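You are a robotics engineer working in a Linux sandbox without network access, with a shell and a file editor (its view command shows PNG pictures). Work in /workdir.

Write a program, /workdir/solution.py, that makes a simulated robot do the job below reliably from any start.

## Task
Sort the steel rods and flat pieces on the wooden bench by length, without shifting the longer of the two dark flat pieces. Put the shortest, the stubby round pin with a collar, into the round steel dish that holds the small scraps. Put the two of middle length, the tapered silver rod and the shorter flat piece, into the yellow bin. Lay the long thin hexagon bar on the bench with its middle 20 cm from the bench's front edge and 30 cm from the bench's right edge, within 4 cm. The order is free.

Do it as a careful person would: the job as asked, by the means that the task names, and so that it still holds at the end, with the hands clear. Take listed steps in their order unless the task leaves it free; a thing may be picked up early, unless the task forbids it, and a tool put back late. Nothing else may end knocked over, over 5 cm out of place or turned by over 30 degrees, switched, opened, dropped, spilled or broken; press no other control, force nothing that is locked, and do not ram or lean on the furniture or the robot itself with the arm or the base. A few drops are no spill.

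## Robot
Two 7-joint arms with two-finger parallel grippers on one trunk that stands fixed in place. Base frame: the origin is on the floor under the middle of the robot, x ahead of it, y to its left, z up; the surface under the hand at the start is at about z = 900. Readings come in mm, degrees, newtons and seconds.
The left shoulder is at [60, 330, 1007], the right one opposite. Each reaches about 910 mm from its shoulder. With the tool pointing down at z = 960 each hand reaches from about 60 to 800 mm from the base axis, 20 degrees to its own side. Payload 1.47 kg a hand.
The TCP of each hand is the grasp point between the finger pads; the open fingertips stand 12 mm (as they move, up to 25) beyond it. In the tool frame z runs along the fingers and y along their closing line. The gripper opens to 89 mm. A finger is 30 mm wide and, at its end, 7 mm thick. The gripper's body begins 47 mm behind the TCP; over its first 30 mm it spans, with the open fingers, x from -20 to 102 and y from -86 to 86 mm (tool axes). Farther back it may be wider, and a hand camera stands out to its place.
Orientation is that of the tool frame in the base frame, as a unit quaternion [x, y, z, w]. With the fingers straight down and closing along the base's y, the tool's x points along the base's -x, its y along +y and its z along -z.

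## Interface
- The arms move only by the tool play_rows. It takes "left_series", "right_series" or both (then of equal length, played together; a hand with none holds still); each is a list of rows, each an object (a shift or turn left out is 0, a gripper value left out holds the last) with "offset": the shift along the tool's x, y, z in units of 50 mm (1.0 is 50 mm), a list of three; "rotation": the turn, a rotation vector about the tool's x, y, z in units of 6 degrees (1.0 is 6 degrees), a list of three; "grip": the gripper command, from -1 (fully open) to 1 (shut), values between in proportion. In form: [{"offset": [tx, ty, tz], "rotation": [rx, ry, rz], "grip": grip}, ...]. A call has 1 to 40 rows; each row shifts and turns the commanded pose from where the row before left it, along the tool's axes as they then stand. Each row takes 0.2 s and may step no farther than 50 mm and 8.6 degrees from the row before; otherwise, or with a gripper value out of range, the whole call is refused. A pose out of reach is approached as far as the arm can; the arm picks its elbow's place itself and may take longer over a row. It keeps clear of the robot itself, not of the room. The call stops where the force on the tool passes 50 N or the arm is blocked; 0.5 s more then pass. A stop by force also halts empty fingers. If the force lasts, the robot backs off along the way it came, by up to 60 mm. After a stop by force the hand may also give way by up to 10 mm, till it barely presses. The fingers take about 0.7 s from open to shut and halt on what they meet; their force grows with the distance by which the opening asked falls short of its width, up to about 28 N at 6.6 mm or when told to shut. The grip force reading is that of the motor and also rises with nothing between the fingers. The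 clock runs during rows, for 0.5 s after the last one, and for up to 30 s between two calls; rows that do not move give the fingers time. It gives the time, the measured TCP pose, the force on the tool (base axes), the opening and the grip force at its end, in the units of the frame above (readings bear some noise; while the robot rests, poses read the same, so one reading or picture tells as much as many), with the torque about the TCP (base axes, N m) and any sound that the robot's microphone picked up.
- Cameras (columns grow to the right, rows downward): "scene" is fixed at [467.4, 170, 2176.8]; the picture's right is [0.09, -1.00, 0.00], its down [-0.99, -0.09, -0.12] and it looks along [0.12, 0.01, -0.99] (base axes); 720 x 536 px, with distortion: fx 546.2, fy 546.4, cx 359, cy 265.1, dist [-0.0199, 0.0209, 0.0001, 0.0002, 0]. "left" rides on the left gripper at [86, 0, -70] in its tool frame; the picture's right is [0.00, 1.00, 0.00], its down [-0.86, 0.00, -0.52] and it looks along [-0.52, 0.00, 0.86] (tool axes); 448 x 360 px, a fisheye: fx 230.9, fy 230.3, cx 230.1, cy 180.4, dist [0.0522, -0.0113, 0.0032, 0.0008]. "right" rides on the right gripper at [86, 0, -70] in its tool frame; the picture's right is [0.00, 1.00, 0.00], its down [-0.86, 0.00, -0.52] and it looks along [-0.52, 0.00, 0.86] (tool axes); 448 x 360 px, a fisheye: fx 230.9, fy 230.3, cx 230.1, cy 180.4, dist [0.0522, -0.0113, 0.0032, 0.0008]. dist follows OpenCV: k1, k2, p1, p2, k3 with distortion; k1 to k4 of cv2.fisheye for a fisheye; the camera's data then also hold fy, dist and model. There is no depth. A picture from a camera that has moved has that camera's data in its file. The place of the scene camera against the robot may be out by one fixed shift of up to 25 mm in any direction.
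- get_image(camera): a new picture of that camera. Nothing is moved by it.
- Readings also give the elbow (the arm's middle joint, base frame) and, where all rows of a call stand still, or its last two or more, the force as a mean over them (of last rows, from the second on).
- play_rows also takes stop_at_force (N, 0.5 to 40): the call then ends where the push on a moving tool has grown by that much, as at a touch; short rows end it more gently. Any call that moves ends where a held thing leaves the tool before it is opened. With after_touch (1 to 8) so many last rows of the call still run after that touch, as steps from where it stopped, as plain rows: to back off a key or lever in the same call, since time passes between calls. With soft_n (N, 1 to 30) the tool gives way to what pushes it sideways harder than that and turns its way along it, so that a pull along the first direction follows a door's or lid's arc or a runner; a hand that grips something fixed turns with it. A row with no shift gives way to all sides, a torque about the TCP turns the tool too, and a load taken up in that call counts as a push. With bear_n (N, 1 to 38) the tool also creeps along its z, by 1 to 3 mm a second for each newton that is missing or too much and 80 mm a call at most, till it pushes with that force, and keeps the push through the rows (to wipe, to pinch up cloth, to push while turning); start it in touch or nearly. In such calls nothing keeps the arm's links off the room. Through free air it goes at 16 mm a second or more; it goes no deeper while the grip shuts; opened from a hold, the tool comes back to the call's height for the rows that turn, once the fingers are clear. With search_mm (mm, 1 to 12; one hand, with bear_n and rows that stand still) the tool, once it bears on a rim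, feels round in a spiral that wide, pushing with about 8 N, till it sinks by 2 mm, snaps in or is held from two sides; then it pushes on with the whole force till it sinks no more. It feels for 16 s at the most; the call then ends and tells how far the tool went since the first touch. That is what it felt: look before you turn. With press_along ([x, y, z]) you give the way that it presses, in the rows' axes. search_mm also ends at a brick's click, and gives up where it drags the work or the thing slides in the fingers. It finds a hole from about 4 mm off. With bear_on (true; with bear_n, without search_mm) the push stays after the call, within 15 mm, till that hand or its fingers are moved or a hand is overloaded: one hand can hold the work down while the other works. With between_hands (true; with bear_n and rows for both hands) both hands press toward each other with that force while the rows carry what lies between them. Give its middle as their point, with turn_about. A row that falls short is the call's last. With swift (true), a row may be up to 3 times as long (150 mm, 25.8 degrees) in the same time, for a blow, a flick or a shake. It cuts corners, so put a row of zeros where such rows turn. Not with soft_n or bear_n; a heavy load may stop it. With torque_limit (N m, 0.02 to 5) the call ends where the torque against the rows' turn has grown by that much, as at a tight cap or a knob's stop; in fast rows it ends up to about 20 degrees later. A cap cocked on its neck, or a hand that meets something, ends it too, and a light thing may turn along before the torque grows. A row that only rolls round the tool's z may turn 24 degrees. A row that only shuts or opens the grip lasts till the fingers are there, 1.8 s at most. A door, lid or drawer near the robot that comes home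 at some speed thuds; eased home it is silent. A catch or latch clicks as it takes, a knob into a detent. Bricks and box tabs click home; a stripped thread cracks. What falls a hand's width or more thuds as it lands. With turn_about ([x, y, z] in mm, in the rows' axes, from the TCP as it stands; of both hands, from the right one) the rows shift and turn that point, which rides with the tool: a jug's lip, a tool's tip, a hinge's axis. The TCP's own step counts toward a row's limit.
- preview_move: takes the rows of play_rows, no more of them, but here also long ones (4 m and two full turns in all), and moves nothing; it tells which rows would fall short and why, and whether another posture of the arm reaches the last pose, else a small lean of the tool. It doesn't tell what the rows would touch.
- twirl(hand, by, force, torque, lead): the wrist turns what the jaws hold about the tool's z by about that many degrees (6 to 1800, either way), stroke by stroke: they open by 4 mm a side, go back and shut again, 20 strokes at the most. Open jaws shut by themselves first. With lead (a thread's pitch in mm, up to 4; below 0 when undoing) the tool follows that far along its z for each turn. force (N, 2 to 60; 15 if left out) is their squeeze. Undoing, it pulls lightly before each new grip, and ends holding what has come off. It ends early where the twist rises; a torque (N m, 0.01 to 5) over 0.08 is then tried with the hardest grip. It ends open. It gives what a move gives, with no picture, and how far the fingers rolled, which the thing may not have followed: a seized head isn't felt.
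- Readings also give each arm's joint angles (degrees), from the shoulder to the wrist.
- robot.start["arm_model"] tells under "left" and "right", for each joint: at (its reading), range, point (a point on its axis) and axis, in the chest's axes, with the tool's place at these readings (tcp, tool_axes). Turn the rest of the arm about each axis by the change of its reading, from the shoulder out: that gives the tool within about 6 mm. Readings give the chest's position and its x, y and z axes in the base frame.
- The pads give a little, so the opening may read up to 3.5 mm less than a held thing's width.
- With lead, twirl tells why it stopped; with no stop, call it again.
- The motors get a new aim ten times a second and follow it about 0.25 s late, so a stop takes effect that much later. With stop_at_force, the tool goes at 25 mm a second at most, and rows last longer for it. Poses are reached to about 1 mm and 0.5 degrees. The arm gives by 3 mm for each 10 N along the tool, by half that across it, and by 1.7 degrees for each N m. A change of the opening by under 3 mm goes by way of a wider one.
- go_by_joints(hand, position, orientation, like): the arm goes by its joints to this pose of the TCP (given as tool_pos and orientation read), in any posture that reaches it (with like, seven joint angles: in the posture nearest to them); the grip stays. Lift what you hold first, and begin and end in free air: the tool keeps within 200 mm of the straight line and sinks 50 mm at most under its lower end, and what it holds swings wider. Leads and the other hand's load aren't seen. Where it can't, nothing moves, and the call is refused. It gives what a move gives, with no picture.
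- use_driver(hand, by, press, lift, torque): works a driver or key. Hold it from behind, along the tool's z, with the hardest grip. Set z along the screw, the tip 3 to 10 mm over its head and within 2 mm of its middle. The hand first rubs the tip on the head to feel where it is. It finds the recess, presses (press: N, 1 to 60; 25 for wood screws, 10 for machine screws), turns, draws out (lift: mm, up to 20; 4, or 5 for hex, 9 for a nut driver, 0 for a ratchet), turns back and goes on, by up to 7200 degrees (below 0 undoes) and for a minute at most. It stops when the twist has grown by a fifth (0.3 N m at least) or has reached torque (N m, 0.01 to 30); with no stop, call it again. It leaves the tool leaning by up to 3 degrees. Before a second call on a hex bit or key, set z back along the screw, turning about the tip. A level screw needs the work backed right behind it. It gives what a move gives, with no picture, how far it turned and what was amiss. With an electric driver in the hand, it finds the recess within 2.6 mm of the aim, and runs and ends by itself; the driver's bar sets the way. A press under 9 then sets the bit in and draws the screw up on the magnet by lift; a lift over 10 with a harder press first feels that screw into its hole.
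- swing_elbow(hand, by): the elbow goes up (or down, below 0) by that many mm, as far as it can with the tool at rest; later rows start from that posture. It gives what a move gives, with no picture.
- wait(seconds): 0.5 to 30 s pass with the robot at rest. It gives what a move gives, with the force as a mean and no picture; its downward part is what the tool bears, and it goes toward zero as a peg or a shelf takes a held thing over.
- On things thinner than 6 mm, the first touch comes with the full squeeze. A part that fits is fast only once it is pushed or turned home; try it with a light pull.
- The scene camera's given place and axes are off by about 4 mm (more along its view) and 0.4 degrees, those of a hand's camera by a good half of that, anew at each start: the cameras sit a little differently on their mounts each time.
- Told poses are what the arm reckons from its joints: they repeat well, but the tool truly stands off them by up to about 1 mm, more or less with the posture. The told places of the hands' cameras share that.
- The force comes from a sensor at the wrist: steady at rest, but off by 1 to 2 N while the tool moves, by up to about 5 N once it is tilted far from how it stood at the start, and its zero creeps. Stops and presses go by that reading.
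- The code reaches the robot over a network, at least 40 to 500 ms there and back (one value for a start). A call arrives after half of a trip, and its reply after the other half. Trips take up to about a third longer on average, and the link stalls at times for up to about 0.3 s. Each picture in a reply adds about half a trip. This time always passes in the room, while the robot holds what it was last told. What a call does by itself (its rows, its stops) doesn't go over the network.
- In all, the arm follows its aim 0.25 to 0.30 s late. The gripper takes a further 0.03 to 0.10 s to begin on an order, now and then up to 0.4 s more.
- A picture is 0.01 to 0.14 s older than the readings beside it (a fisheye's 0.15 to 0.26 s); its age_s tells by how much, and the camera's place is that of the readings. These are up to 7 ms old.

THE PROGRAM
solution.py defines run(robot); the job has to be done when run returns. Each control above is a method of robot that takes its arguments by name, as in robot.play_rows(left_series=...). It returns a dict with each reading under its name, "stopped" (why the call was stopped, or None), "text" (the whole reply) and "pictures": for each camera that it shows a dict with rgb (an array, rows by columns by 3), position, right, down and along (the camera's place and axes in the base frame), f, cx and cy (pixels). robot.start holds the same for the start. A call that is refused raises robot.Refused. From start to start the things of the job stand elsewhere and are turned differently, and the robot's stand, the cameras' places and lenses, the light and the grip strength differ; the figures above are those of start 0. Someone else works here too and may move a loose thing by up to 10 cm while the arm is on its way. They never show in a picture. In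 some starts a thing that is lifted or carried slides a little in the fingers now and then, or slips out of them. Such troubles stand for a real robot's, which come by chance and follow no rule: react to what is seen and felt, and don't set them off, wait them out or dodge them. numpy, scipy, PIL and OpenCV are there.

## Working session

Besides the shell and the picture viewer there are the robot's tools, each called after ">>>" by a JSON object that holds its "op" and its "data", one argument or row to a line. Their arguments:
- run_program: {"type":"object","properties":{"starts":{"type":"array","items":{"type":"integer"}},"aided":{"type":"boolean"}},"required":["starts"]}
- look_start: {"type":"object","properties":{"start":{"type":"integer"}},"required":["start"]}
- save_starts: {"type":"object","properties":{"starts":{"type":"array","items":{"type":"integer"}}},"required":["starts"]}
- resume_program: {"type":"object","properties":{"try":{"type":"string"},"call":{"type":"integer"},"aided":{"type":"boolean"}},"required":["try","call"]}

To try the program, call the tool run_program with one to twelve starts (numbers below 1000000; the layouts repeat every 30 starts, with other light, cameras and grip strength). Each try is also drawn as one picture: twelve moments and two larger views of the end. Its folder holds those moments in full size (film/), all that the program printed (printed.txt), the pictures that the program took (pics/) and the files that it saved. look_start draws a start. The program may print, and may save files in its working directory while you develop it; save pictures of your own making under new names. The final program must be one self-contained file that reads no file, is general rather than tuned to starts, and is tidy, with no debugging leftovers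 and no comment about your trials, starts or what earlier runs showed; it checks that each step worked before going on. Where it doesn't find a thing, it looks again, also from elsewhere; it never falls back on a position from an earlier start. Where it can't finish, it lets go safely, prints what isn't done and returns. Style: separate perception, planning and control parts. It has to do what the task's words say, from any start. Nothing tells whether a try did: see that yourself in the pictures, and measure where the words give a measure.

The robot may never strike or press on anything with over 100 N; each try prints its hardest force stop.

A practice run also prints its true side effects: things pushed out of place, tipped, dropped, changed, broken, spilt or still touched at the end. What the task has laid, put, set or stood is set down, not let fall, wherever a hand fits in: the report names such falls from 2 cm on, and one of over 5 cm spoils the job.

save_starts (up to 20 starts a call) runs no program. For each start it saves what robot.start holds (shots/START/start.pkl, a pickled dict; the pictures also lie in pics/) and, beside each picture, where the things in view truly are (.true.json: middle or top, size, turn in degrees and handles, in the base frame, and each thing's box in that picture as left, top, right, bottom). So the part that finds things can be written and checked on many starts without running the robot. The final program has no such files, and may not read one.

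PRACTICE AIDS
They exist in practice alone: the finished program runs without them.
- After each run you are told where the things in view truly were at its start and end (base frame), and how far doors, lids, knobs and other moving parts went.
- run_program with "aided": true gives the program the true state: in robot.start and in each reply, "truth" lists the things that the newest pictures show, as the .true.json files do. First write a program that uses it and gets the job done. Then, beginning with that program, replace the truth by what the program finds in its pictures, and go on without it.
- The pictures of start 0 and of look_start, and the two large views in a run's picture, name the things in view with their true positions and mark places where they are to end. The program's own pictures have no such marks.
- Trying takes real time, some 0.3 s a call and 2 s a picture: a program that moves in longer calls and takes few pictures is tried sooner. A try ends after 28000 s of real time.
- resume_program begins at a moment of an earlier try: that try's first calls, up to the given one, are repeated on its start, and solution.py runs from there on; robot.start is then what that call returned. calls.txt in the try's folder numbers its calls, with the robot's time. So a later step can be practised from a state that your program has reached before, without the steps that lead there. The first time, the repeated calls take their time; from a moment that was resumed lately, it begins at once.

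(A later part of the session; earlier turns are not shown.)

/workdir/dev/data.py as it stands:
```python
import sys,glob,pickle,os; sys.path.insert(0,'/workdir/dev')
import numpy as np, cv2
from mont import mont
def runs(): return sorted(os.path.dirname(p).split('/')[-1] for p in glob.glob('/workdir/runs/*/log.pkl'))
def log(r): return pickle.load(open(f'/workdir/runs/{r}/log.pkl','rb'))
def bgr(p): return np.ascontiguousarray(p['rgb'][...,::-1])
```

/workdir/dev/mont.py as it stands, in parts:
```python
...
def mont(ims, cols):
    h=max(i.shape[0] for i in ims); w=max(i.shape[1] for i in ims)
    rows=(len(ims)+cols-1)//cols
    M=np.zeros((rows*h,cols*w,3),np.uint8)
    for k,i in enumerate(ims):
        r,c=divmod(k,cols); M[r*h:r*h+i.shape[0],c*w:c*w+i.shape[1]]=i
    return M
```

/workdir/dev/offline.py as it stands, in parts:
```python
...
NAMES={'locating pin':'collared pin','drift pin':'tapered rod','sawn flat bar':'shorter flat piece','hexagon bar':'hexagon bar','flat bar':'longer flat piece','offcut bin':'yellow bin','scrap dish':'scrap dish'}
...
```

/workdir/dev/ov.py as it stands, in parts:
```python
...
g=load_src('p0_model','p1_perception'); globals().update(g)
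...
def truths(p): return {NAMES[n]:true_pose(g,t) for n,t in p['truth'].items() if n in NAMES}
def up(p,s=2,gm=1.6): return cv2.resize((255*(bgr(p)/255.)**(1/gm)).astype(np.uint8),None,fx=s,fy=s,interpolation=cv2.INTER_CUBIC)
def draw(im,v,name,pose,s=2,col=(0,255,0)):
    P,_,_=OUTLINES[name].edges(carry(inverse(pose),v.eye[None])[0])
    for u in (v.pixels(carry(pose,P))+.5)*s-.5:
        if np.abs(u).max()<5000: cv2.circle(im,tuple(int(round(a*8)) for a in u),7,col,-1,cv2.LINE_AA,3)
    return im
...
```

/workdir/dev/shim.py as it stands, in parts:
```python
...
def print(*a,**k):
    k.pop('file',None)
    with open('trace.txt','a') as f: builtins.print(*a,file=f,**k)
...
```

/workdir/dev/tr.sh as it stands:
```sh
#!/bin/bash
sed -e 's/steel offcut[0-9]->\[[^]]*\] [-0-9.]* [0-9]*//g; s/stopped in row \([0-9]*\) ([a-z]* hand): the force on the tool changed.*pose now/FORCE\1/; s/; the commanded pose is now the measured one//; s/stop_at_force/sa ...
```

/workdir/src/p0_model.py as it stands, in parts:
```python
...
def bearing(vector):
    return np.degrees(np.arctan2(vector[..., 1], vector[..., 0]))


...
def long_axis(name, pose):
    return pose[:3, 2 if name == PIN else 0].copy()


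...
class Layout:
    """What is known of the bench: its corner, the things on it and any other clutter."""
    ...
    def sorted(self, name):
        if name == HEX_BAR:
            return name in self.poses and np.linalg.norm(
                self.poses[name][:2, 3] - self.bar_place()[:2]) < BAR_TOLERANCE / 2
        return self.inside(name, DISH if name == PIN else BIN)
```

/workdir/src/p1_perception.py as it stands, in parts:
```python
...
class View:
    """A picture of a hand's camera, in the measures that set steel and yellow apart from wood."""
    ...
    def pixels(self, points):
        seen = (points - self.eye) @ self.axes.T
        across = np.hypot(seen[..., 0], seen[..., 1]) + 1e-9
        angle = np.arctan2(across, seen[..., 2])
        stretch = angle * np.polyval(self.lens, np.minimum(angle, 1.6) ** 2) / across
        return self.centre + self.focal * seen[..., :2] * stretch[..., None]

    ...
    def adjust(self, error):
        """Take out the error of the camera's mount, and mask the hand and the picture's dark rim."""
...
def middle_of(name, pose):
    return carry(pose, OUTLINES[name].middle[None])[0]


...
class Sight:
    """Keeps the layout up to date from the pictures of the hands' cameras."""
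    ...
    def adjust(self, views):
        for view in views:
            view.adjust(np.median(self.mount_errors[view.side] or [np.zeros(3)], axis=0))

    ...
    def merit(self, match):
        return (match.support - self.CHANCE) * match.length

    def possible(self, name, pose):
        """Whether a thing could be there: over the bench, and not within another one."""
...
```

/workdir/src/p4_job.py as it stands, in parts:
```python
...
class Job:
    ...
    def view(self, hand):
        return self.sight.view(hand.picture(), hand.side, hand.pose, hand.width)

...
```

```bash
cd /workdir; dev/tr.sh 012_start15 190 | grep -vE "^  #[0-9]+ (t[0-9.]+ (go_by|play_) [lr] n[0-9]+  p|picture)" | head -150
```

```text
    [0] find_bench 0.2s [ 205.5 -698.5  900. ]
    [1] survey 15.4s 8 views; MISSING []
        yellow  [390. 466. 963.] -56/0 s0.68 err[2.9 3.  0.5]
        longer  [421.  -8. 904.] -0/0 s0.68 err[ 1.4  1.6 -0. ]
        scrap d [743.  67. 921.] 0/0 s0.64 err[ 1.3  1.2 -0. ]
        hexagon [ 421. -190.  904.] 0/0 s0.65 err[ 1.  -0.4 -5.6]
        shorter [454. -41. 912.] 90/3 s0.81 err[ 2.2 -0.2  0.3]
        tapered [377. 127. 914.] -168/0 s0.71 err[1.1 2.3 0. ]
        collare [592. 140. 955.] 139/0 s0.64 err[1.6 0.8 0. ]
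PLAN collared pin right final 1.91 tilt 40
    [2] confirm 0.3s True collare [590. 139. 955.] 139/0 s0.67 err[ 0.2 -0.2  0.1]
  #40 t88.5 play_ r n17 {'saf': 4.0} p[579.1, 132.9, 943.7] w58.1 F[0.6, 0, -0.7] q[ 43  25  -2 104 -31  14  40] 
    [3] confirm 0.2s True collare [589. 138. 956.] -41/0 s0.61 err[-1.3 -1.1  1.2]
    [4] in_hand 0.7s [-17.7   0.   39.3] was [-18.1  -0.   41. ] collare [589. 138. 996.] -96/0 s0.69 err[-0.9 -0.8  2. ]
    weight 4.50 lever [11.1  6.7] expected [10.   5.4]
    [5] in_hand 0.6s [-18.4  -0.1  40.2] was [-17.7   0.   39.3] collare [ 632.   39. 1011.] 73/0 s0.70 err[-1.5 -0.5  1.4]
    [6] follow 0.1s True scrap d [741.  66. 921.] -0/0 s0.76 err[-0.9 -0.   0. ]
  #49 t106.4 play_ r n25 {'saf': 4.0} p[729.7, 62.1, 974.5] w23.9 F[0, 0.3, -4.9] q[ 33  39  -1  77 -23  28  35]  locating pin->[742, 65, 986] -92.0 0
  #50 t110.4 play_ r n27 {'saf': 2.5} p[730, 63.2, 957.9] w23.9 F[0, 0.2, -2.5] q[ 33  40  -2  78 -23  26  36] FORCE16  locating pin->[742, 66, 969] -92.0 0
  #51 t111.7 wait r n0  p[729.5, 62.8, 957.9] w23.9 F[-0.1, -0.2, -3.3] q[ 33  40  -2  78 -23  26  36] 
    touch 1.2
    [7] confirm 0.2s True collare [742.  65. 970.] 170/0 s0.63 err[-0.3 -0.1  1.3]
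PLAN shorter flat piece left final 4.02 tilt 0
    [8] confirm 0.2s True shorter [455. -40. 913.] 90/3 s0.92 err[3.4 1.2 0.5]
  #65 t142.3 play_ l n14 {'saf': 4.0} p[455.7, -53.1, 926.1] w44.1 F[0.3, -0.1, -0.1] q[ 42  17   2 102  -1  61 -46] 
    [9] confirm 0.2s True shorter [455. -39. 913.] 90/3 s0.89 err[3.1 2.5 0.9]
    [10] in_hand 0.1s [-14.   -1.9  14.4] was [-13.   0.  14.] shorter [457. -39. 952.] 89/2 s0.90 err[2.2 1.9 0.1]
    weight 4.70 lever [6.4 4.3] expected [ 2.  13.9]
    [11] in_hand 0.1s [-12.9  -2.1  17.8] was [-14.   -1.9  14.4] shorter [ 395.  460. 1085.] 124/22 s0.93 err[ 1.7  0.9 -3.8]
    [12] follow 0.8s True yellow  [392. 467. 963.] -56/0 s0.76 err[4.4 3.2 0.5]
  #77 t170.6 play_ l n36 {'saf': 4.0} p[396, 455.7, 938.6] w30.0 F[-0.1, -0.2, -5.4] q[-32 -20  11 142   5  58 -80]  sawn flat bar->[389, 465, 924] -55.0 4
  #78 t173.1 play_ l n23 {'saf': 2.5} p[396.5, 455.9, 930.3] w30.0 F[0, -0.3, -4.5] q[-32 -19  11 142   4  57 -79] FORCE8 li sawn flat bar->[389, 466, 916] -55.0 4
  #79 t174.5 wait l n0  p[396.6, 456, 930.4] w30.0 F[0, -0.4, -4.7] q[-32 -19  11 142   4  57 -79] 
    touch 3.1
    [13] confirm 0.2s True shorter [394. 468. 913.] 125/0 s0.92 err[2.7 1.  3.5]
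PLAN tapered rod left final 1.67 tilt 0
    [14] confirm 0.2s True tapered [379. 126. 914.] -169/0 s0.72 err[ 2.8  1.3 -0. ]
  #89 t194.4 play_ l n14 {'saf': 4.0} p[420.4, 134.8, 928.1] w57.8 F[-0.1, -0.1, -0.3] q[  28   -9    0  133    0   56 -140] 
    [15] confirm 0.2s True tapered [379. 126. 914.] -168/0 s0.68 err[ 3.3  1.3 -0.1]
    [16] in_hand 0.2s [41.3  0.6 15.2] was [42.  -0.  13.6] tapered [380. 127. 952.] -169/0 s0.78 err[ 4.5  1.7 -1.7]
    weight 5.00 lever [ -4. -10.] expected [0.7 0.1]
    [17] in_hand 0.2s [40.9  2.3 17.4] was [41.3  0.6 15.2] tapered [ 392.  469. 1058.] 124/1 s0.84 err[ 4.8 -2.3 -3.7]
    [18] follow 1.0s True yellow  [394. 465. 963.] -56/0 s0.84 err[ 4.3 -0.5  0.9]
  #103 t232.3 play_ l n23 {'saf': 4.0} p[414.9, 431.1, 968.4] w31.5 F[0, -0.1, -5.6] q[-18 -19   3 136   0  63 109]  drift pin->[389, 469, 954] 125.0 1
  #104 t236.9 play_ l n30 {'saf': 2.5} p[415.4, 431.2, 943] w31.5 F[0.1, -0.2, -5.3] q[-19 -18   3 139   0  59 109] FORCE19 l drift pin->[389, 469, 929] 125.0 1
  #105 t238.3 wait l n0  p[415.6, 431.4, 943.3] w31.5 F[0, 0, -5.4] q[-19 -18   3 139   0  59 109] 
    touch -2.2
    [19] confirm 0.2s True tapered [394. 468. 926.] 124/0 s0.79 err[ 3.9 -1.8 -1.6]
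PLAN hexagon bar right final 0.0 tilt 0
    [20] confirm 0.2s True hexagon [ 421. -190.  905.] -0/0 s0.53 err[ 0.9 -0.2 -5.4]
  #117 t262.0 play_ r n14 {'saf': 4.0} p[421.4, -189.8, 925.8] w48.3 F[0.1, -0.4, 0] q[ 20 -13   1 138   0  55  21] 
    [21] confirm 0.2s False hexagon [ 421. -190.  905.] -0/0 s0.31 err[ 0.9 -0.2 -5.4]
Looking again: the hexagon bar was not met as planned.
    [22] survey 12.8s 11 views; MISSING ['tapered rod']
        yellow  [393. 468. 964.] -56/0 s0.69 err[2.9 1.4 1.1]
        longer  [422.  -9. 904.] -0/0 s0.68 err[ 1.7  1.2 -0. ]
        scrap d [743.  66. 921.] -0/0 s0.63 err[ 1.  -0.1  0. ]
        hexagon [ 422. -189.  910.] -0/0 s0.60 err[ 2.3  0.6 -0.5]
        shorter [394. 468. 911.] 125/0 s0.82 err[3.3 0.7 1.8]
        collare [742.  65. 970.] 170/0 s0.61 err[0.1 0.2 1.3]
PLAN hexagon bar right final 0.1 tilt 7
    [23] confirm 0.3s True hexagon [ 422. -190.  910.] -0/0 s0.59 err[ 2.4 -0.1 -0.5]
  #163 t352.0 play_ r n14 {'saf': 4.0} p[420, -190.4, 927.8] w48.3 F[-0.1, -0.2, -0.3] q[ 21 -18   1 144  -3  48  24] 
    [24] confirm 0.2s True hexagon [ 423. -190.  910.] -0/0 s0.54 err[ 2.5 -0.3 -0.2]
    [25] in_hand 0.1s [-0.   0.2 18.7] was [ 0.   0.  18.7] hexagon [ 422. -191.  949.] -0/0 s0.63 err[ 2.1  0.  -0.4]
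    weight 10.70 lever [-0.9  0.9] expected [ 2.2 -0.2]
    [26] in_hand 0.1s [-0.  -0.  19.4] was [-0.   0.2 18.7] hexagon [ 405. -398.  954.] 44/3 s0.84 err[ 1.4  1.5 -0.4]
  #174 t369.3 play_ r n7 {'saf': 4.0} p[404.8, -399.2, 940.9] w22.0 F[-0.1, 0, -10.8] q[ -2 -23 -10 144  -1  57 -56]  hexagon bar->[404, -400, 922] -135.0 3
  #175 t371.2 play_ r n23 {'saf': 2.5} p[405.5, -398.9, 936.1] w22.0 F[-0.3, -0.6, -10.2] q[ -2 -23 -10 145  -1  56 -56] FORCE5 l hexagon bar->[404, -400, 918] -135.0 3
  #176 t372.6 wait r n0  p[404.8, -399.8, 936.3] w22.0 F[-0.2, -0.3, -10.2] q[ -2 -23 -10 145  -1  56 -56] 
    touch 7.5
    [27] confirm 0.2s True hexagon [ 406. -400.  917.] 45/0 s0.88 err[2.2 1.4 6.9]
    [28] survey 18.2s 11 views; MISSING []
        yellow  [391. 467. 963.] -55/0 s0.58 err[1.  1.  0.9]
        longer  [421.  -9. 904.] -0/0 s0.73 err[ 1.5  1.1 -0. ]
        scrap d [744.  67. 921.] -0/0 s0.62 err[1.9 0.5 0. ]
        hexagon [ 407. -401.  910.] 45/0 s0.63 err[ 3.1  0.3 -0.5]
        shorter [394. 467. 911.] 125/0 s0.71 err[ 2.6 -0.4  2.1]
        tapered [473. 504. 914.] 130/0 s0.56 err[ 83.3  33.8 -14. ]
        collare [743.  66. 970.] 170/0 s0.60 err[1.  0.9 1.3]
    [29] survey 15.5s 8 views; MISSING []
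        yellow  [393. 468. 964.] -56/0 s0.72 err[3.3 1.2 1.1]
        longer  [421.  -9. 904.] -0/0 s0.72 err[ 1.5  1.4 -0. ]
        scrap d [743.  66. 921.] -0/0 s0.66 err[1.2 0.5 0. ]
        hexagon [ 406. -401.  910.] 45/0 s0.65 err[ 2.1 -0.4 -0.5]
        shorter [395. 468. 911.] 126/1 s0.77 err[3.9 1.  1.9]
        tapered [470. 504. 914.] 130/0 s0.45 err[ 80.1  33.7 -14. ]
        collare [743.  66. 970.] 170/0 s0.61 err[0.5 1.  1.3]
    [30] survey 12.2s 8 views; MISSING []
        yellow  [393. 469. 964.] -55/0 s0.75 err[3.1 2.8 1.2]
        longer  [421.  -9. 904.] -0/0 s0.72 err[ 1.1  1.3 -0. ]
        scrap d [743.  67. 921.] -0/0 s0.65 err[1.1 0.9 0. ]
        hexagon [ 406. -401.  910.] 45/0 s0.64 err[ 2.2 -0.2 -0.5]
        shorter [395. 466. 911.] 125/1 s0.76 err[ 3.9 -0.8  2.2]
        tapered [473. 504. 914.] 130/0 s0.46 err[ 82.9  33.5 -14. ]
        collare [742.  66. 970.] 170/0 s0.61 err[0.4 1.1 1.3]
    [31] survey 15.2s 8 views; MISSING []
        yellow  [393. 469. 964.] -56/0 s0.67 err[2.7 2.6 1.3]
        longer  [421.  -9. 904.] -0/0 s0.72 err[ 1.4  1.3 -0. ]
        scrap d [743.  67. 921.] -0/0 s0.62 err[ 1.5  0.8 -0. ]
        hexagon [ 406. -401.  910.] 45/0 s0.65 err[ 2.2 -0.4 -0.5]
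        shorter [394. 467. 910.] 125/1 s0.73 err[ 3.4 -0.   1.4]
        tapered [474. 503. 914.] 129/0 s0.53 err[ 83.8  33.1 -14. ]
        collare [742.  66. 970.] 170/0 s0.59 err[0.4 1.2 1.3]
Done: the collared pin is at its goal.
Done: the shorter flat piece is at its goal.
Not done: the tapered rod was not seen at its goal.
Done: the hexagon bar is at its goal.
```

View /workdir/runs/012_start15/film.png

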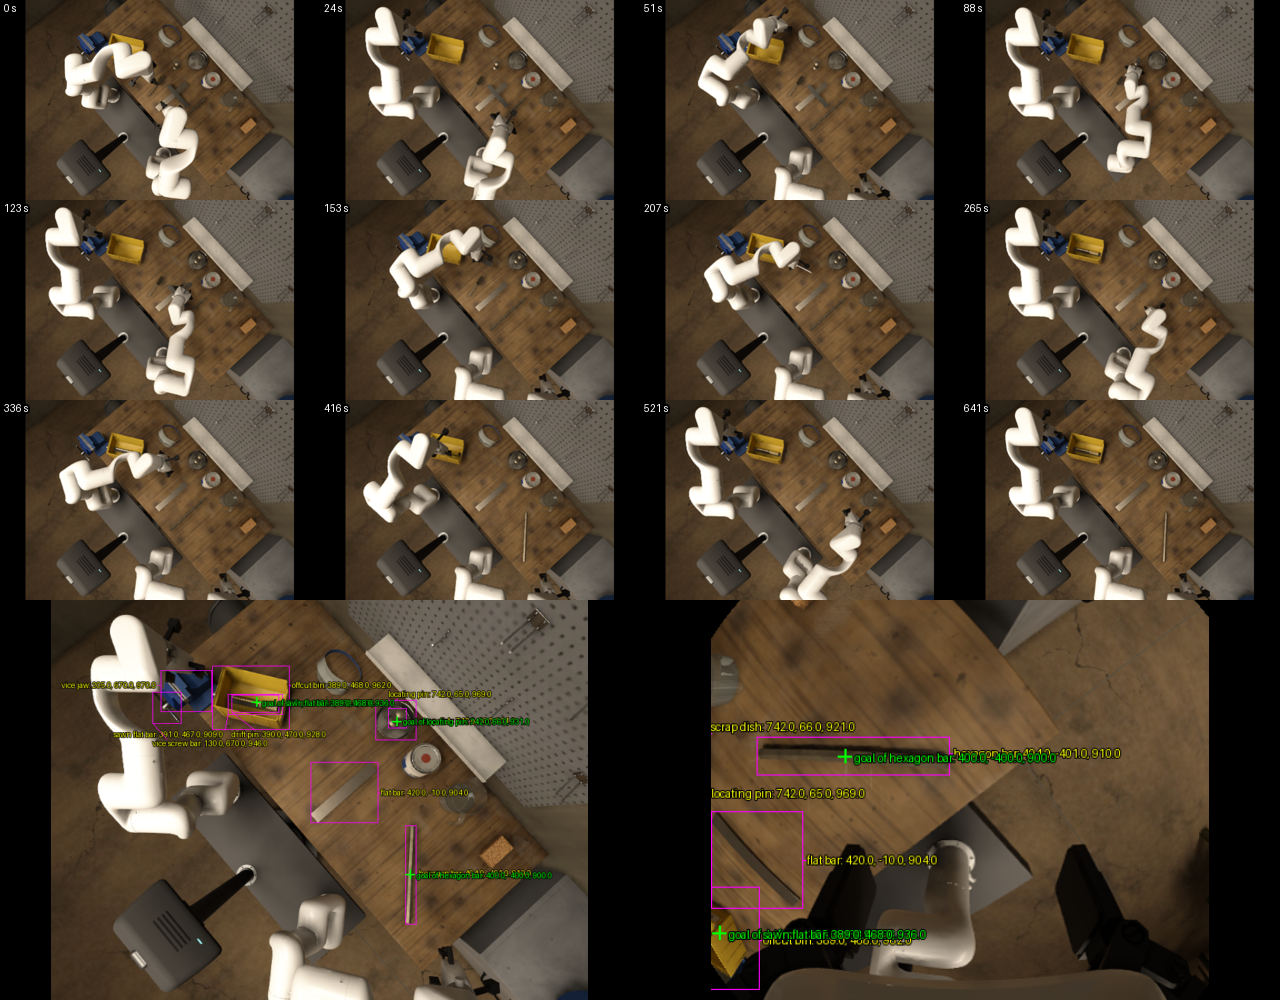

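```bash
cd /workdir; dev/tr.sh 012_start15 220 | sed -n '/#66 /,/#82 /p;/#164 /,/#180 /p'; cat dev/ov.py dev/seefit.py dev/seehand.py dev/mont.py
```

```text
  #66 picture left
    [9] confirm 0.2s True shorter [455. -39. 913.] 90/3 s0.89 err[3.1 2.5 0.9]
  #67 t144.9 play_ l n1  p[455.3, -53.4, 926.6] w30.0 F[0.8, -0.8, -0.2] q[ 42  17   2 102  -1  61 -46] 
  #68 t147.0 play_ l n6  p[455.2, -53, 966.5] w30.0 F[0.4, -0.3, -5] q[ 42  15   2  98  -1  67 -46]  sawn flat bar->[455, -41, 952] -91.0 4
  #69 picture left
    [10] in_hand 0.1s [-14.   -1.9  14.4] was [-13.   0.  14.] shorter [457. -39. 952.] 89/2 s0.90 err[2.2 1.9 0.1]
    weight 4.70 lever [6.4 4.3] expected [ 2.  13.9]
  #70 t149.2 play_ l n2  p[455.4, -53.1, 1000.8] w30.0 F[0, -0.3, -5.6] q[ 42  15   2  93  -1  73 -46]  sawn flat bar->[455, -41, 987] -91.0 4
  #71 t153.4 play_ l n16  p[508.3, 240.9, 1064.3] w30.0 F[0.1, -0.1, -5.3] q[ 19  -5 -13 107  10  78 -68]  sawn flat bar->[504, 250, 1048] -72.0 7
  #72 t154.8 go_by l n0  p[508.4, 240.7, 1064.5] w30.0 F[0.1, 0.2, -5.2] q[  8  -5  -2 107  11  78 -68] 
  #73 t158.4 play_ l n13  p[395.7, 454.5, 1105.9] w30.0 F[0.3, -0.4, -5] q[ -9 -27 -20 122  13  81 -84]  sawn flat bar->[392, 459, 1088] -56.0 19
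  #74 t160.0 go_by l n0  p[396, 454.4, 1106.6] w30.0 F[0.5, -0.2, -5.1] q[-33 -25  -2 121  22  84 -92] 
  #75 picture left
    [11] in_hand 0.1s [-12.9  -2.1  17.8] was [-14.   -1.9  14.4] shorter [ 395.  460. 1085.] 124/22 s0.93 err[ 1.7  0.9 -3.8]
    [12] follow 0.8s True yellow  [392. 467. 963.] -56/0 s0.76 err[4.4 3.2 0.5]
  #76 t162.5 play_ l n1  p[396.3, 455.3, 1108.7] w30.0 F[0.5, -0.3, -5.3] q[-33 -25  -1 120  20  85 -90] 
  #77 t170.6 play_ l n36 {'saf': 4.0} p[396, 455.7, 938.6] w30.0 F[-0.1, -0.2, -5.4] q[-32 -20  11 142   5  58 -80]  sawn flat bar->[389, 465, 924] -55.0 4
  #78 t173.1 play_ l n23 {'saf': 2.5} p[396.5, 455.9, 930.3] w30.0 F[0, -0.3, -4.5] q[-32 -19  11 142   4  57 -79] FORCE8 li sawn flat bar->[389, 466, 916] -55.0 4
  #79 t174.5 wait l n0  p[396.6, 456, 930.4] w30.0 F[0, -0.4, -4.7] q[-32 -19  11 142   4  57 -79] 
    touch 3.1
  #80 t176.2 play_ l n1  p[396.1, 456.4, 930.6] w34.6 F[0.7, 0.6, 0.2] q[-32 -20  11 142   4  57 -79]  offcut bin->[389, 467, 962] 35.0 0 sawn flat bar->[391, 467, 909] -55.0 0
  #81 t177.4 play_ l n1  p[395.7, 456, 930.2] w37.6 F[0, -0.1, -0.3] q[-32 -20  11 143   4  56 -79] 
  #82 t181.3 play_ l n15  p[395.6, 455.9, 1108.4] w37.6 F[0.1, 0.3, -0.2] q[-30 -23   8 116   3  87 -79] 
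  #164 picture right
    [24] confirm 0.2s True hexagon [ 423. -190.  910.] -0/0 s0.54 err[ 2.5 -0.3 -0.2]
  #165 t354.3 play_ r n1  p[420.1, -190.3, 927.9] w22.0 F[-0.5, 0.6, -0.5] q[ 21 -18   1 144  -3  48  25] 
  #166 t356.6 play_ r n6  p[419.9, -190.8, 967.2] w22.0 F[-0.2, -0.1, -11] q[ 21 -21   1 139  -3  55  24]  hexagon bar->[420, -191, 949] 180.0 0
  #167 picture right
    [25] in_hand 0.1s [-0.   0.2 18.7] was [ 0.   0.  18.7] hexagon [ 422. -191.  949.] -0/0 s0.63 err[ 2.1  0.  -0.4]
    weight 10.70 lever [-0.9  0.9] expected [ 2.2 -0.2]
  #168 t359.3 play_ r n4  p[427.7, -260.9, 968.7] w22.0 F[-0.1, -0.4, -11] q[ 20 -23  -8 140  -4  57   1]  hexagon bar->[427, -261, 950] -167.0 2
  #169 t361.9 play_ r n4  p[422.3, -332.2, 970] w22.0 F[0, -0.5, -10.5] q[ 18 -26 -18 141  -6  59 -25]  hexagon bar->[421, -333, 952] -151.0 2
  #170 t363.4 go_by r n0  p[422.9, -332.3, 971.3] w22.0 F[0, -0.1, -10.7] q[ -2 -24   0 141   3  59 -33] 
  #171 t365.1 play_ r n4  p[403.9, -400, 972.9] w22.0 F[0, -0.2, -10.9] q[ -2 -27 -11 142   0  61 -57]  hexagon bar->[404, -401, 954] -136.0 1
  #172 picture right
    [26] in_hand 0.1s [-0.  -0.  19.4] was [-0.   0.2 18.7] hexagon [ 405. -398.  954.] 44/3 s0.84 err[ 1.4  1.5 -0.4]
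  #173 t367.0 play_ r n1  p[404.4, -399.5, 973.1] w22.0 F[-0.4, -0.5, -11.1] q[ -2 -25 -10 140  -1  63 -56] 
  #174 t369.3 play_ r n7 {'saf': 4.0} p[404.8, -399.2, 940.9] w22.0 F[-0.1, 0, -10.8] q[ -2 -23 -10 144  -1  57 -56]  hexagon bar->[404, -400, 922] -135.0 3
  #175 t371.2 play_ r n23 {'saf': 2.5} p[405.5, -398.9, 936.1] w22.0 F[-0.3, -0.6, -10.2] q[ -2 -23 -10 145  -1  56 -56] FORCE5 l hexagon bar->[404, -400, 918] -135.0 3
  #176 t372.6 wait r n0  p[404.8, -399.8, 936.3] w22.0 F[-0.2, -0.3, -10.2] q[ -2 -23 -10 145  -1  56 -56] 
    touch 7.5
  #177 t373.9 play_ r n1  p[404.9, -399.2, 936.4] w26.2 F[-0.3, -0.2, -0.3] q[ -2 -23 -10 145  -1  56 -56]  hexagon bar->[404, -401, 910] -135.0 0
  #178 t375.2 play_ r n1  p[404.8, -399.2, 936.4] w42.6 F[-0.3, -0.5, -0.6] q[ -2 -23 -10 145  -1  56 -56] 
  #179 t377.1 play_ r n5  p[403.5, -398.9, 994.1] w42.6 F[-0.5, -0.6, -0.2] q[ -2 -27 -10 138  -1  66 -55] 
  #180 picture right
import sys; sys.path.insert(0,'/workdir/dev')
from data import *
from offline import *
g=load_src('p0_model','p1_perception'); globals().update(g)
np.set_printoptions(suppress=True,precision=1,linewidth=170)
def truths(p): return {NAMES[n]:true_pose(g,t) for n,t in p['truth'].items() if n in NAMES}
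def up(p,s=2,gm=1.6): return cv2.resize((255*(bgr(p)/255.)**(1/gm)).astype(np.uint8),None,fx=s,fy=s,interpolation=cv2.INTER_CUBIC)
def draw(im,v,name,pose,s=2,col=(0,255,0)):
    P,_,_=OUTLINES[name].edges(carry(inverse(pose),v.eye[None])[0])
    for u in (v.pixels(carry(pose,P))+.5)*s-.5:
        if np.abs(u).max()<5000: cv2.circle(im,tuple(int(round(a*8)) for a in u),7,col,-1,cv2.LINE_AA,3)
    return im
def crop(im,v,pose,name,s,m=20):
    u=v.pixels(carry(pose,OUTLINES[name].points))*s; a=np.maximum(u.min(0)-m,0).astype(int); b=(u.max(0)+m).astype(int)
    return im[a[1]:b[1],a[0]:b[0]]
"""seefit.py RUN INDEX NAME: runs the survey and shows the fitted outline and the truth in each view."""
import sys; sys.path.insert(0,'/workdir/dev')
from evalp import *
r,i,n=sys.argv[1],int(sys.argv[2]),globals()[sys.argv[3]]
lg=log(r); L=Layout(); S=Sight(L)
for a in lg[1]['views']: S.view(*a)
e=lg[i]; vs=[S.view(*a) for a in e['views']]; L.corner=e['corner']; L.poses=dict(e['before'])
T={}
for a in e['views']: T.update(truths(a[0])); 
print([ (t['name'],t['centre'],t['yaw'],t['tilt']) for a in e['views'] for k,t in a[0]['truth'].items() if NAMES.get(k)==n][:1])
if e['what']=='survey': S.survey(vs)
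else: S.refresh(vs,[n])
ims=[]
for pose,col in ((L.poses.get(n),(0,255,0)),(T.get(n),None)):
    if pose is None: continue
    for v,a in zip(vs,e['views']):
        u=v.pixels(mid(n,pose)[None])[0]
        if 20<u[0]<430 and 20<u[1]<340:
            im=up(a[0],4)
            if col: draw(im,v,n,pose,4,col)
            im=cv2.copyMakeBorder(im,200,200,200,200,0); c=(u*4).astype(int)+200
            ims.append(im[c[1]-170:c[1]+170,c[0]-170:c[0]+170])
cv2.imwrite(sys.argv[4] if len(sys.argv)>4 else '/workdir/v/fit.png',mont(ims,5))
"""seehand.py RUN:INDEX ...: in-hand fit (green) beside the truth (red)."""
import sys; sys.path.insert(0,'/workdir/dev')
from evalp import *
ims=[]
for x in sys.argv[1:]:
    r,i=x.split(':'); lg=log(r); L=Layout(); S=Sight(L)
    for a in lg[1]['views']: S.view(*a)
    e=lg[int(i)]; a=e['views'][0]; v=S.view(*a); ld=Load(*e['args'][0]); T=truths(a[0]); n=ld.name
    new=S.in_hand(v,ld)
    if isinstance(new,tuple) and not hasattr(new,'hold'): new=new[0]
    for pose,col in ((a[2]@new.hold,(0,255,0)),(T.get(n),(0,0,255))):
        im=up(a[0],2)
        if pose is not None: draw(im,v,n,pose,2,col); print(x,Match(OUTLINES[n],pose,[v]).support,Match(OUTLINES[n],pose,[v]).length)
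        ims.append(im[:,260:660])
cv2.imwrite('/workdir/v/fit.png',mont(ims,4))
import cv2, numpy as np, sys
def mont(ims, cols):
    h=max(i.shape[0] for i in ims); w=max(i.shape[1] for i in ims)
    rows=(len(ims)+cols-1)//cols
    M=np.zeros((rows*h,cols*w,3),np.uint8)
    for k,i in enumerate(ims):
        r,c=divmod(k,cols); M[r*h:r*h+i.shape[0],c*w:c*w+i.shape[1]]=i
    return M
```

```bash
cd /workdir; dev/tr.sh 012_start7 190 | grep -vE "^  #[0-9]+ (t[0-9.]+ (go_by|play_) [lr] n[0-9]+  p|picture)" | head -150
```

```text
    [0] find_bench 0.2s [ 298.5 -599.5  900. ]
    [1] survey 18.6s 12 views; MISSING []
        yellow  [552. 434. 963.] 84/0 s0.67 err[ 0.1 -1.4  0.9]
        longer  [520.  90. 904.] -0/0 s0.69 err[-0.1  0.2  0. ]
        scrap d [846. 219. 921.] 0/0 s0.62 err[ 0.6 -2.8 -0. ]
        hexagon [520. -89. 910.] -0/0 s0.60 err[-0.4  0.8 -0.5]
        shorter [553.  59. 912.] 90/4 s0.81 err[ 0.   0.  -0.5]
        tapered [345. 311. 914.] 115/0 s0.80 err[-0.9  1.2  0. ]
        collare [686. 397. 954.] -152/0 s0.73 err[ 0.4 -0.1 -0. ]
PLAN shorter flat piece left final 4.2 tilt 0
    [2] confirm 0.2s True shorter [553.  56. 912.] 90/4 s0.84 err[ 0.4 -2.7 -0.2]
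  #47 t91.1 play_ l n14 {'saf': 4.0} p[553, 43.2, 926.4] w56.0 F[0.1, 0.2, 0.2] q[ 29  21   1  96   0  62 -60] 
    [3] confirm 0.2s True shorter [554.  57. 913.] 90/4 s0.84 err[ 0.6 -2.   0.9]
    [4] in_hand 0.1s [-14.3  -0.2  17. ] was [-13.   -0.   14.4] shorter [553.  57. 950.] 90/1 s0.92 err[ 0.3 -1.6 -2.3]
    weight 5.60 lever [-8.9 14.3] expected [ 0.1 14.3]
    [5] in_hand 0.1s [-17.3  -2.1  16.9] was [-14.3  -0.2  17. ] shorter [ 550.  437. 1087.] -97/21 s0.92 err[-2.5 -0.3 -0.6]
    [6] follow 0.7s True yellow  [552. 432. 964.] 83/0 s0.72 err[-0.4 -2.8  1.3]
  #61 t120.4 play_ l n36 {'saf': 4.0} p[556.5, 448, 939.4] w30.0 F[-0.1, 0, -4.8] q[-11   9  -3 110   1  61  69]  sawn flat bar->[554, 431, 923] 83.0 2
  #62 t122.9 play_ l n23 {'saf': 2.5} p[556.1, 447.8, 929.6] w30.0 F[0, -0.1, -4.7] q[-11  10  -3 111   1  59  69] FORCE9 li sawn flat bar->[554, 431, 913] 83.0 2
  #63 t124.0 wait l n0  p[555.7, 447.6, 929.5] w30.0 F[0.5, 0.6, -3.8] q[-11  10  -3 112   1  59  69] 
    touch 2.5
    [7] confirm 0.2s True shorter [551. 432. 913.] -97/0 s0.94 err[-2.   0.9  3.6]
PLAN tapered rod left final 1.65 tilt 0
    [8] confirm 0.2s True tapered [345. 310. 914.] 114/0 s0.82 err[-1.2  0.3  0.1]
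  #73 t141.9 play_ l n14 {'saf': 4.0} p[362.2, 271.9, 927.9] w58.4 F[-0.3, 0.2, 0] q[  9 -30   2 151   1  59 124] 
    [9] confirm 0.2s True tapered [345. 310. 914.] 114/0 s0.70 err[-1.1  0.4 -0. ]
    [10] in_hand 0.1s [40.  -1.6 16.4] was [42.  -0.  13.5] tapered [344. 308. 952.] 113/0 s0.70 err[-0.9 -1.8 -0.4]
    weight 5.20 lever [-1.9  1.9] expected [-1.  -2.6]
    [11] in_hand 0.2s [40.4 -1.9 18.3] was [40.  -1.6 16.4] tapered [ 552.  439. 1060.] 83/1 s0.80 err[-2.2 -0.4 -1.7]
    [12] follow 1.0s True yellow  [551. 434. 964.] 83/0 s0.87 err[-1.   0.8  1.3]
  #84 t160.9 play_ l n23 {'saf': 4.0} p[547.9, 398.4, 968.9] w31.6 F[0, 0.2, -5] q[  3   4 -11 111   0  64  75]  drift pin->[553, 440, 953] 83.0 5
  #85 t165.2 play_ l n30 {'saf': 2.5} p[548, 398.9, 945.3] w31.6 F[-0.2, 0.4, -4.6] q[  3   6 -11 114   0  61  75] FORCE19 l drift pin->[553, 440, 929] 83.0 5
  #86 t166.3 wait l n0  p[548.1, 398.9, 945.5] w31.6 F[0, 0.1, -5] q[  3   6 -11 114   0  61  75] 
    touch -1.5
    [13] confirm 0.3s True tapered [555. 439. 928.] 82/0 s0.88 err[-1.3 -1.1 -0.2]
PLAN hexagon bar right final 0.0 tilt 0
    [14] confirm 0.3s True hexagon [519. -90. 910.] -0/0 s0.49 err[-0.8 -0.  -0.4]
  #98 t189.1 play_ r n14 {'saf': 4.0} p[519.3, -89.6, 926.7] w48.4 F[-0.1, -0.2, -0.2] q[ 26  11   1 110   0  59  28] 
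    [15] confirm 0.2s True hexagon [519. -90. 909.] -0/0 s0.46 err[-0.8 -0.2 -0.5]
    [16] in_hand 0.1s [-0.  -0.1 18. ] was [ 0.   0.  16.9] hexagon [519. -90. 948.] -0/0 s0.63 err[-1.1  0.  -0.7]
    weight 10.60 lever [0.9 1.9] expected [-0.   0.1]
    [17] in_hand 0.1s [-0.  -0.  18.4] was [-0.  -0.1 18. ] hexagon [ 498. -300.  955.] -45/1 s0.79 err[-0.7  0.3 -0.3]
  #106 t199.5 play_ r n7 {'saf': 4.0} p[498.1, -299.7, 939.5] w21.6 F[-0.1, 0.2, -10.6] q[ 14  -4 -10 126   0  58  49]  hexagon bar->[499, -300, 922] 135.0 1
  #107 t202.4 play_ r n23 {'saf': 2.5} p[498.8, -299.1, 926.8] w21.6 F[-0.3, 0.2, -9] q[ 14  -3 -10 127   0  56  49] FORCE11  hexagon bar->[499, -300, 910] 135.0 0
  #108 t203.6 wait r n0  p[498.9, -299.3, 926.8] w21.6 F[-0.3, 0.2, -9.4] q[ 14  -3 -10 127   0  56  49] 
    touch -1.1
    [18] confirm 0.2s True hexagon [ 499. -300.  910.] -45/0 s0.82 err[ 0.4  0.3 -0.5]
PLAN collared pin left RELAY 1.0 tilt 20
    [19] confirm 0.3s True collare [685. 397. 955.] -152/0 s0.71 err[-0.9  0.   0.1]
  #119 t221.1 play_ l n17 {'saf': 4.0} p[683.5, 397.2, 999.7] w58.0 F[0.2, -0.1, 0.4] q[-7 15  1 99  0 46  0] 
    [20] confirm 0.3s True collare [685. 397. 955.] -151/0 s0.76 err[-0.9 -0.2  0.5]
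    [21] in_hand 0.7s [-31.5   0.2  94. ] was [-32.5  -0.   94.3] collare [685. 397. 995.] -173/0 s0.73 err[-0.7  0.4  0.7]
    weight 4.50 lever [13.3  2.2] expected [1.9 0.2]
    [22] in_hand 0.7s [-33.    0.2  95. ] was [-31.5   0.2  94. ] collare [558. -80. 998.] -4/1 s0.69 err[-1.2  0.9 -0.3]
  #129 t240.8 play_ l n7 {'saf': 4.0} p[556.6, -80, 1012.4] w35.6 F[-0.1, 0.4, -4] q[ 42  20   1  90 -12  53  33]  locating pin->[559, -81, 967] 165.0 0
  #130 t243.6 play_ l n23 {'saf': 2.5} p[556.8, -79.5, 1000.1] w35.6 F[0.1, -0.6, -3] q[ 41  20   1  92 -12  51  34] FORCE10 l locating pin->[559, -80, 955] 165.0 0
  #131 t244.7 wait l n0  p[556.8, -79.4, 1000.1] w35.6 F[-0.2, -0.5, -2.5] q[ 41  20   1  92 -12  51  34] 
    touch -0.4
    [23] confirm 0.3s True collare [559. -80. 954.] 111/0 s0.65 err[ 0.4 -0.1 -0.4]
PLAN collared pin left final 2.07 tilt 40
    [24] confirm 0.2s True collare [560. -81. 954.] 111/0 s0.73 err[ 1.2 -0.6 -0.4]
  #140 t259.2 play_ l n17 {'saf': 4.0} p[549.4, -75.2, 942.2] w58.0 F[-0.1, 0, 0.5] q[ 41  15  -3 118 -40  10  48] 
    [25] confirm 0.2s True collare [560. -80. 955.] 110/0 s0.61 err[ 0.7 -0.3  0.9]
    [26] in_hand 0.8s [-16.9   0.1  39.1] was [-18.1  -0.   41. ] collare [559. -81. 996.] 153/1 s0.78 err[ 0.5 -0.7  1.1]
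    weight 4.60 lever [-2.2 -6.5] expected [10.2 -5.3]
    [27] in_hand 0.6s [-17.1   0.1  38.8] was [-16.9   0.1  39.1] collare [ 732.  234. 1011.] -44/0 s0.78 err[ 0.  -0.5  1.6]
    [28] follow 0.1s True scrap d [845. 222. 921.] 0/0 s0.73 err[-0.1  0.2 -0. ]
  #149 t279.0 play_ l n25 {'saf': 4.0} p[834.2, 223.5, 972.4] w24.0 F[0, 0.1, -4.6] q[ 6 39  3 78 -3 24  2]  locating pin->[845, 222, 985] -176.0 1
  #150 t282.7 play_ l n27 {'saf': 2.5} p[835.1, 223.2, 956.7] w24.0 F[-0.2, -0.1, -2.3] q[ 6 40  3 78 -4 22  2] FORCE15 l locating pin->[846, 222, 969] -176.0 0
  #151 t283.8 wait l n0  p[834.1, 223.4, 956.7] w24.0 F[-0.3, 0.2, -2.4] q[ 6 40  3 79 -4 22  2] 
    touch 1.9
    [29] confirm 0.3s True collare [845. 222. 970.] -45/0 s0.60 err[-0.3 -0.3  1.8]
    [30] survey 14.2s 8 views; MISSING []
        yellow  [553. 432. 964.] 84/0 s0.72 err[-0.7 -0.8  1.2]
        longer  [520.  90. 904.] -0/0 s0.77 err[-0.3  0.1  0. ]
        scrap d [845. 220. 921.] 0/0 s0.55 err[-0.  -1.6 -0. ]
        hexagon [ 497. -298.  910.] -45/0 s0.63 err[-1.6  2.  -0.5]
        shorter [554. 434. 913.] -97/0 s0.75 err[0.4 3.2 3.8]
        tapered [554. 441. 930.] 84/2 s0.62 err[-1.5  1.3  1.5]
        collare [845. 221. 970.] -45/0 s0.47 err[-0.  -0.9  1.8]
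Done: the collared pin is at its goal.
Done: the shorter flat piece is at its goal.
Done: the tapered rod is at its goal.
Done: the hexagon bar is at its goal.
```

```bash
cd /workdir; cat > dev/seefit.py <<'EOF'
"""seefit.py RUN INDEX NAME: repeats a logged look and shows the fitted outline (green) and the truth (red) in each view."""
import sys; sys.path.insert(0,'/workdir/dev')
from ov import *
from collections import namedtuple
Load=namedtuple('Load','name hold width')
fits=[]; _fit=g['fit']
def spy_fit(*a,**k):
    m=_fit(*a,**k); fits.append((a[0],m)); return m
g['fit']=spy_fit
def redo(r,i,lg=None):
    lg=lg or log(r); e=lg[i]; L=Layout(); S=Sight(L)
    vs=[View(*a) for a in e['views']]; S.mount_errors=e['mount']; S.adjust(vs)
    L.corner=e['corner']; L.poses=dict(e['before']); fits.clear()
    T={}
    for a in e['views']: T.update(truths(a[0]))
    args=[Load(*x) if isinstance(x,tuple) else x for x in e['args']]
    res=getattr(S,e['what'])(vs if e['what'] in('survey','find_bench') else vs[0],*args)
    return e,L,S,vs,T,res
if __name__=='__main__':
    r,i,n=sys.argv[1],int(sys.argv[2]),globals()[sys.argv[3]]
    e,L,S,vs,T,res=redo(r,i)
    print(e['what'],[ (t['name'],t['centre'],t['yaw'],t['tilt']) for a in e['views'] for k,t in a[0]['truth'].items() if NAMES.get(k)==n][:1])
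    mine=vs[0].tool@res.hold if e['what']=='in_hand' else L.poses.get(n)
    ms=[m for o,m in fits if o is OUTLINES[n]]
    for m in sorted(ms,key=lambda m:-S.merit(m))[:8]+ms[-1:]: print(middle_of(n,m.pose),f'{bearing(long_axis(n,m.pose)):.0f} up {long_axis(n,m.pose)[2]:.2f} sup {m.support:.2f} len {m.length:.0f}',S.possible(n,m.pose))
    ims=[]; s=4 if len(vs)>1 else 2
    for pose,col in ((mine,(0,255,0)),(T.get(n,e['before'].get(n)),None if len(vs)>1 else (0,0,255))):
        if pose is None: continue
        for v,a in zip(vs,e['views']):
            u=v.pixels(middle_of(n,pose)[None])[0]
            if len(vs)==1: ims.append(draw(up(a[0],2),v,n,pose,2,col))
            elif 20<u[0]<430 and 20<u[1]<340:
                im=up(a[0],s)
                if col: draw(im,v,n,pose,s,col)
                im=cv2.copyMakeBorder(im,200,200,200,200,0); c=(u*s).astype(int)+200
                ims.append(im[c[1]-170:c[1]+170,c[0]-170:c[0]+170])
    cv2.imwrite('/workdir/v/fit.png',mont(ims,5 if len(vs)>1 else 2))
EOF
python dev/seefit.py 012_start15 28 ROD
```

```text
survey [('drift pin', [390.0, 470.0, 928.0], 125.0, 0)]
[473.3 503.8 913.2] 130 up 0.01 sup 0.56 len 500 True
[478.1 504.3 940.2] 127 up 0.37 sup 0.46 len 610 True
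[ 198.4 -351.4  914. ] 85 up -0.00 sup 0.48 len 328 False
[477.2 502.6 942.6] 128 up -0.29 sup 0.42 len 671 True
[ 213.1 -350.1  944.1] 93 up -0.35 sup 0.39 len 323 True
[198.3  16.4 913.5] 85 up 0.00 sup 0.38 len 663 False
[199.4 -80.5 913.7] -85 up -0.01 sup 0.37 len 656 False
[213.  -70.6 944.2] 76 up 0.34 sup 0.35 len 588 True
[199.3 -26.7 912.2] 84 up 0.00 sup 0.35 len 627 False
```

View /workdir/v/fit.png

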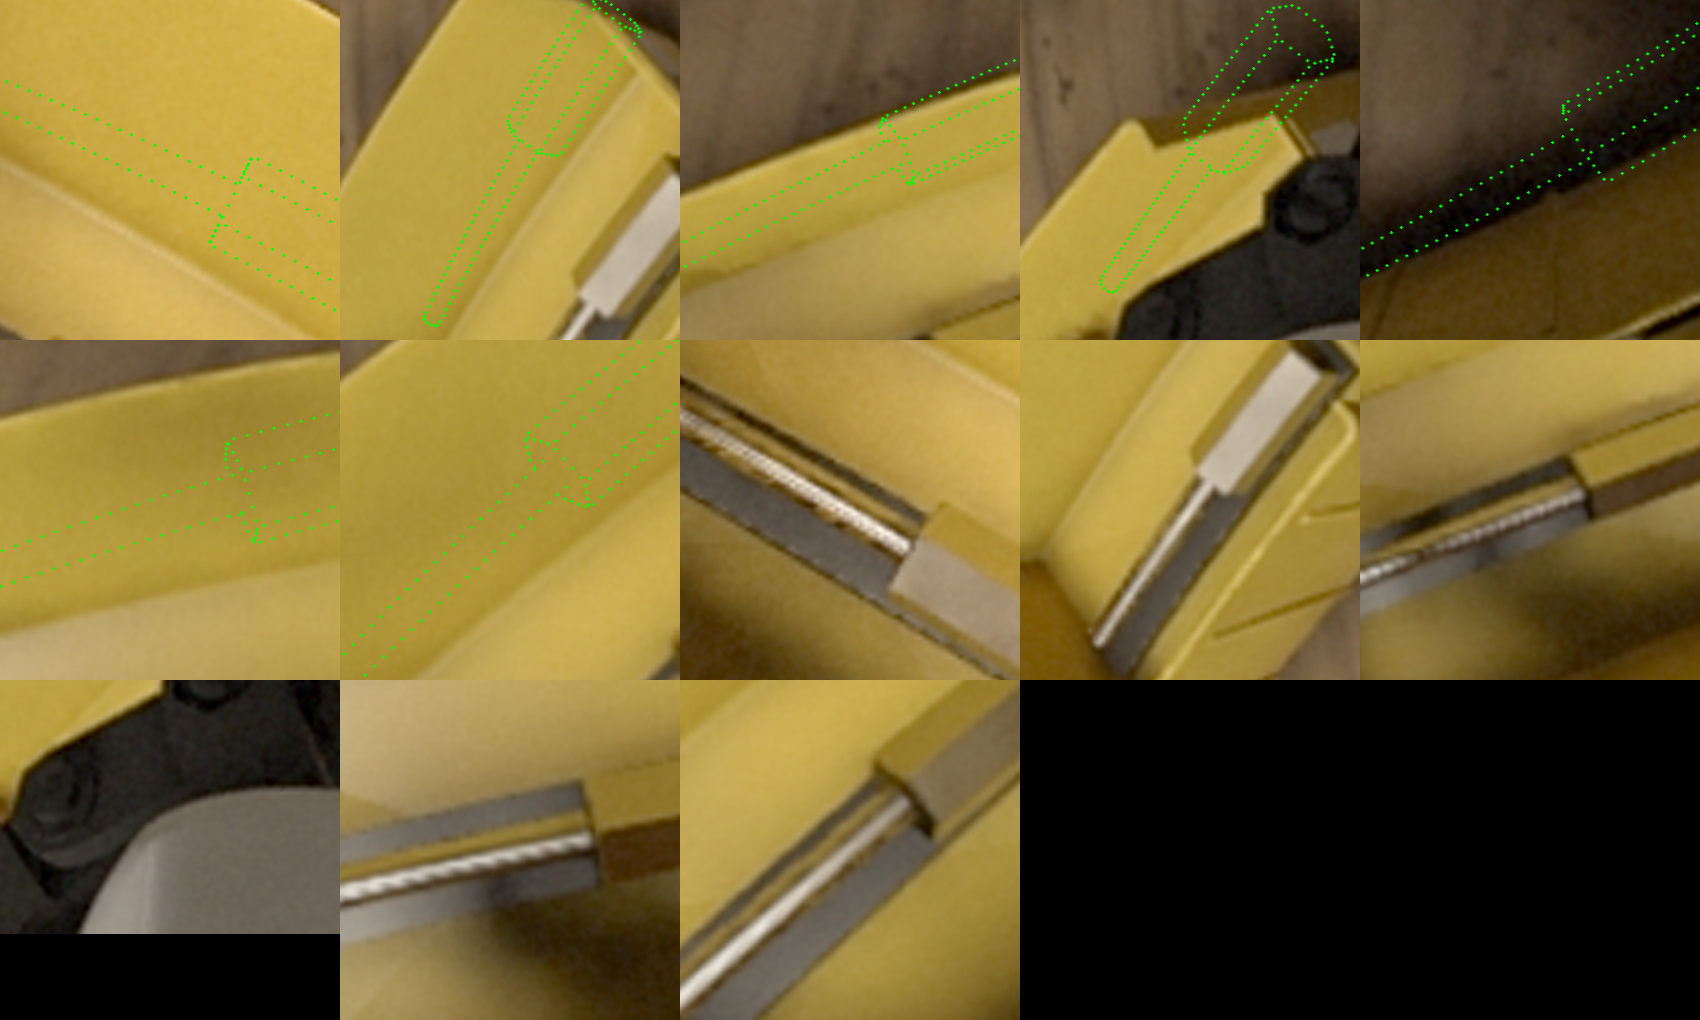

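```bash
cd /workdir; python dev/seefit.py 012_start15 22 ROD
```

```text
survey [('drift pin', [390.0, 470.0, 928.0], 125.0, 0)]
[395.4 471.9 924.6] 121 up 0.01 sup 0.60 len 576 False
[200.9 358.4 913.5] -86 up -0.00 sup 0.48 len 350 False
[ 484.1 -701.5  912.9] 4 up -0.01 sup 0.36 len 434 False
[206.5 358.  944.7] -86 up -0.36 sup 0.29 len 346 True
[202.9 358.1 945.4] -88 up 0.35 sup 0.28 len 332 False
[ 481.5 -685.   944.2] -1 up -0.35 sup 0.31 len 423 True
[ 628.6 -701.4  914. ] 175 up -0.01 sup 0.30 len 426 False
[ 602.4 -701.8  914.2] 174 up -0.01 sup 0.30 len 481 False
[395.4 471.9 924.6] 121 up 0.01 sup 0.60 len 576 False
```

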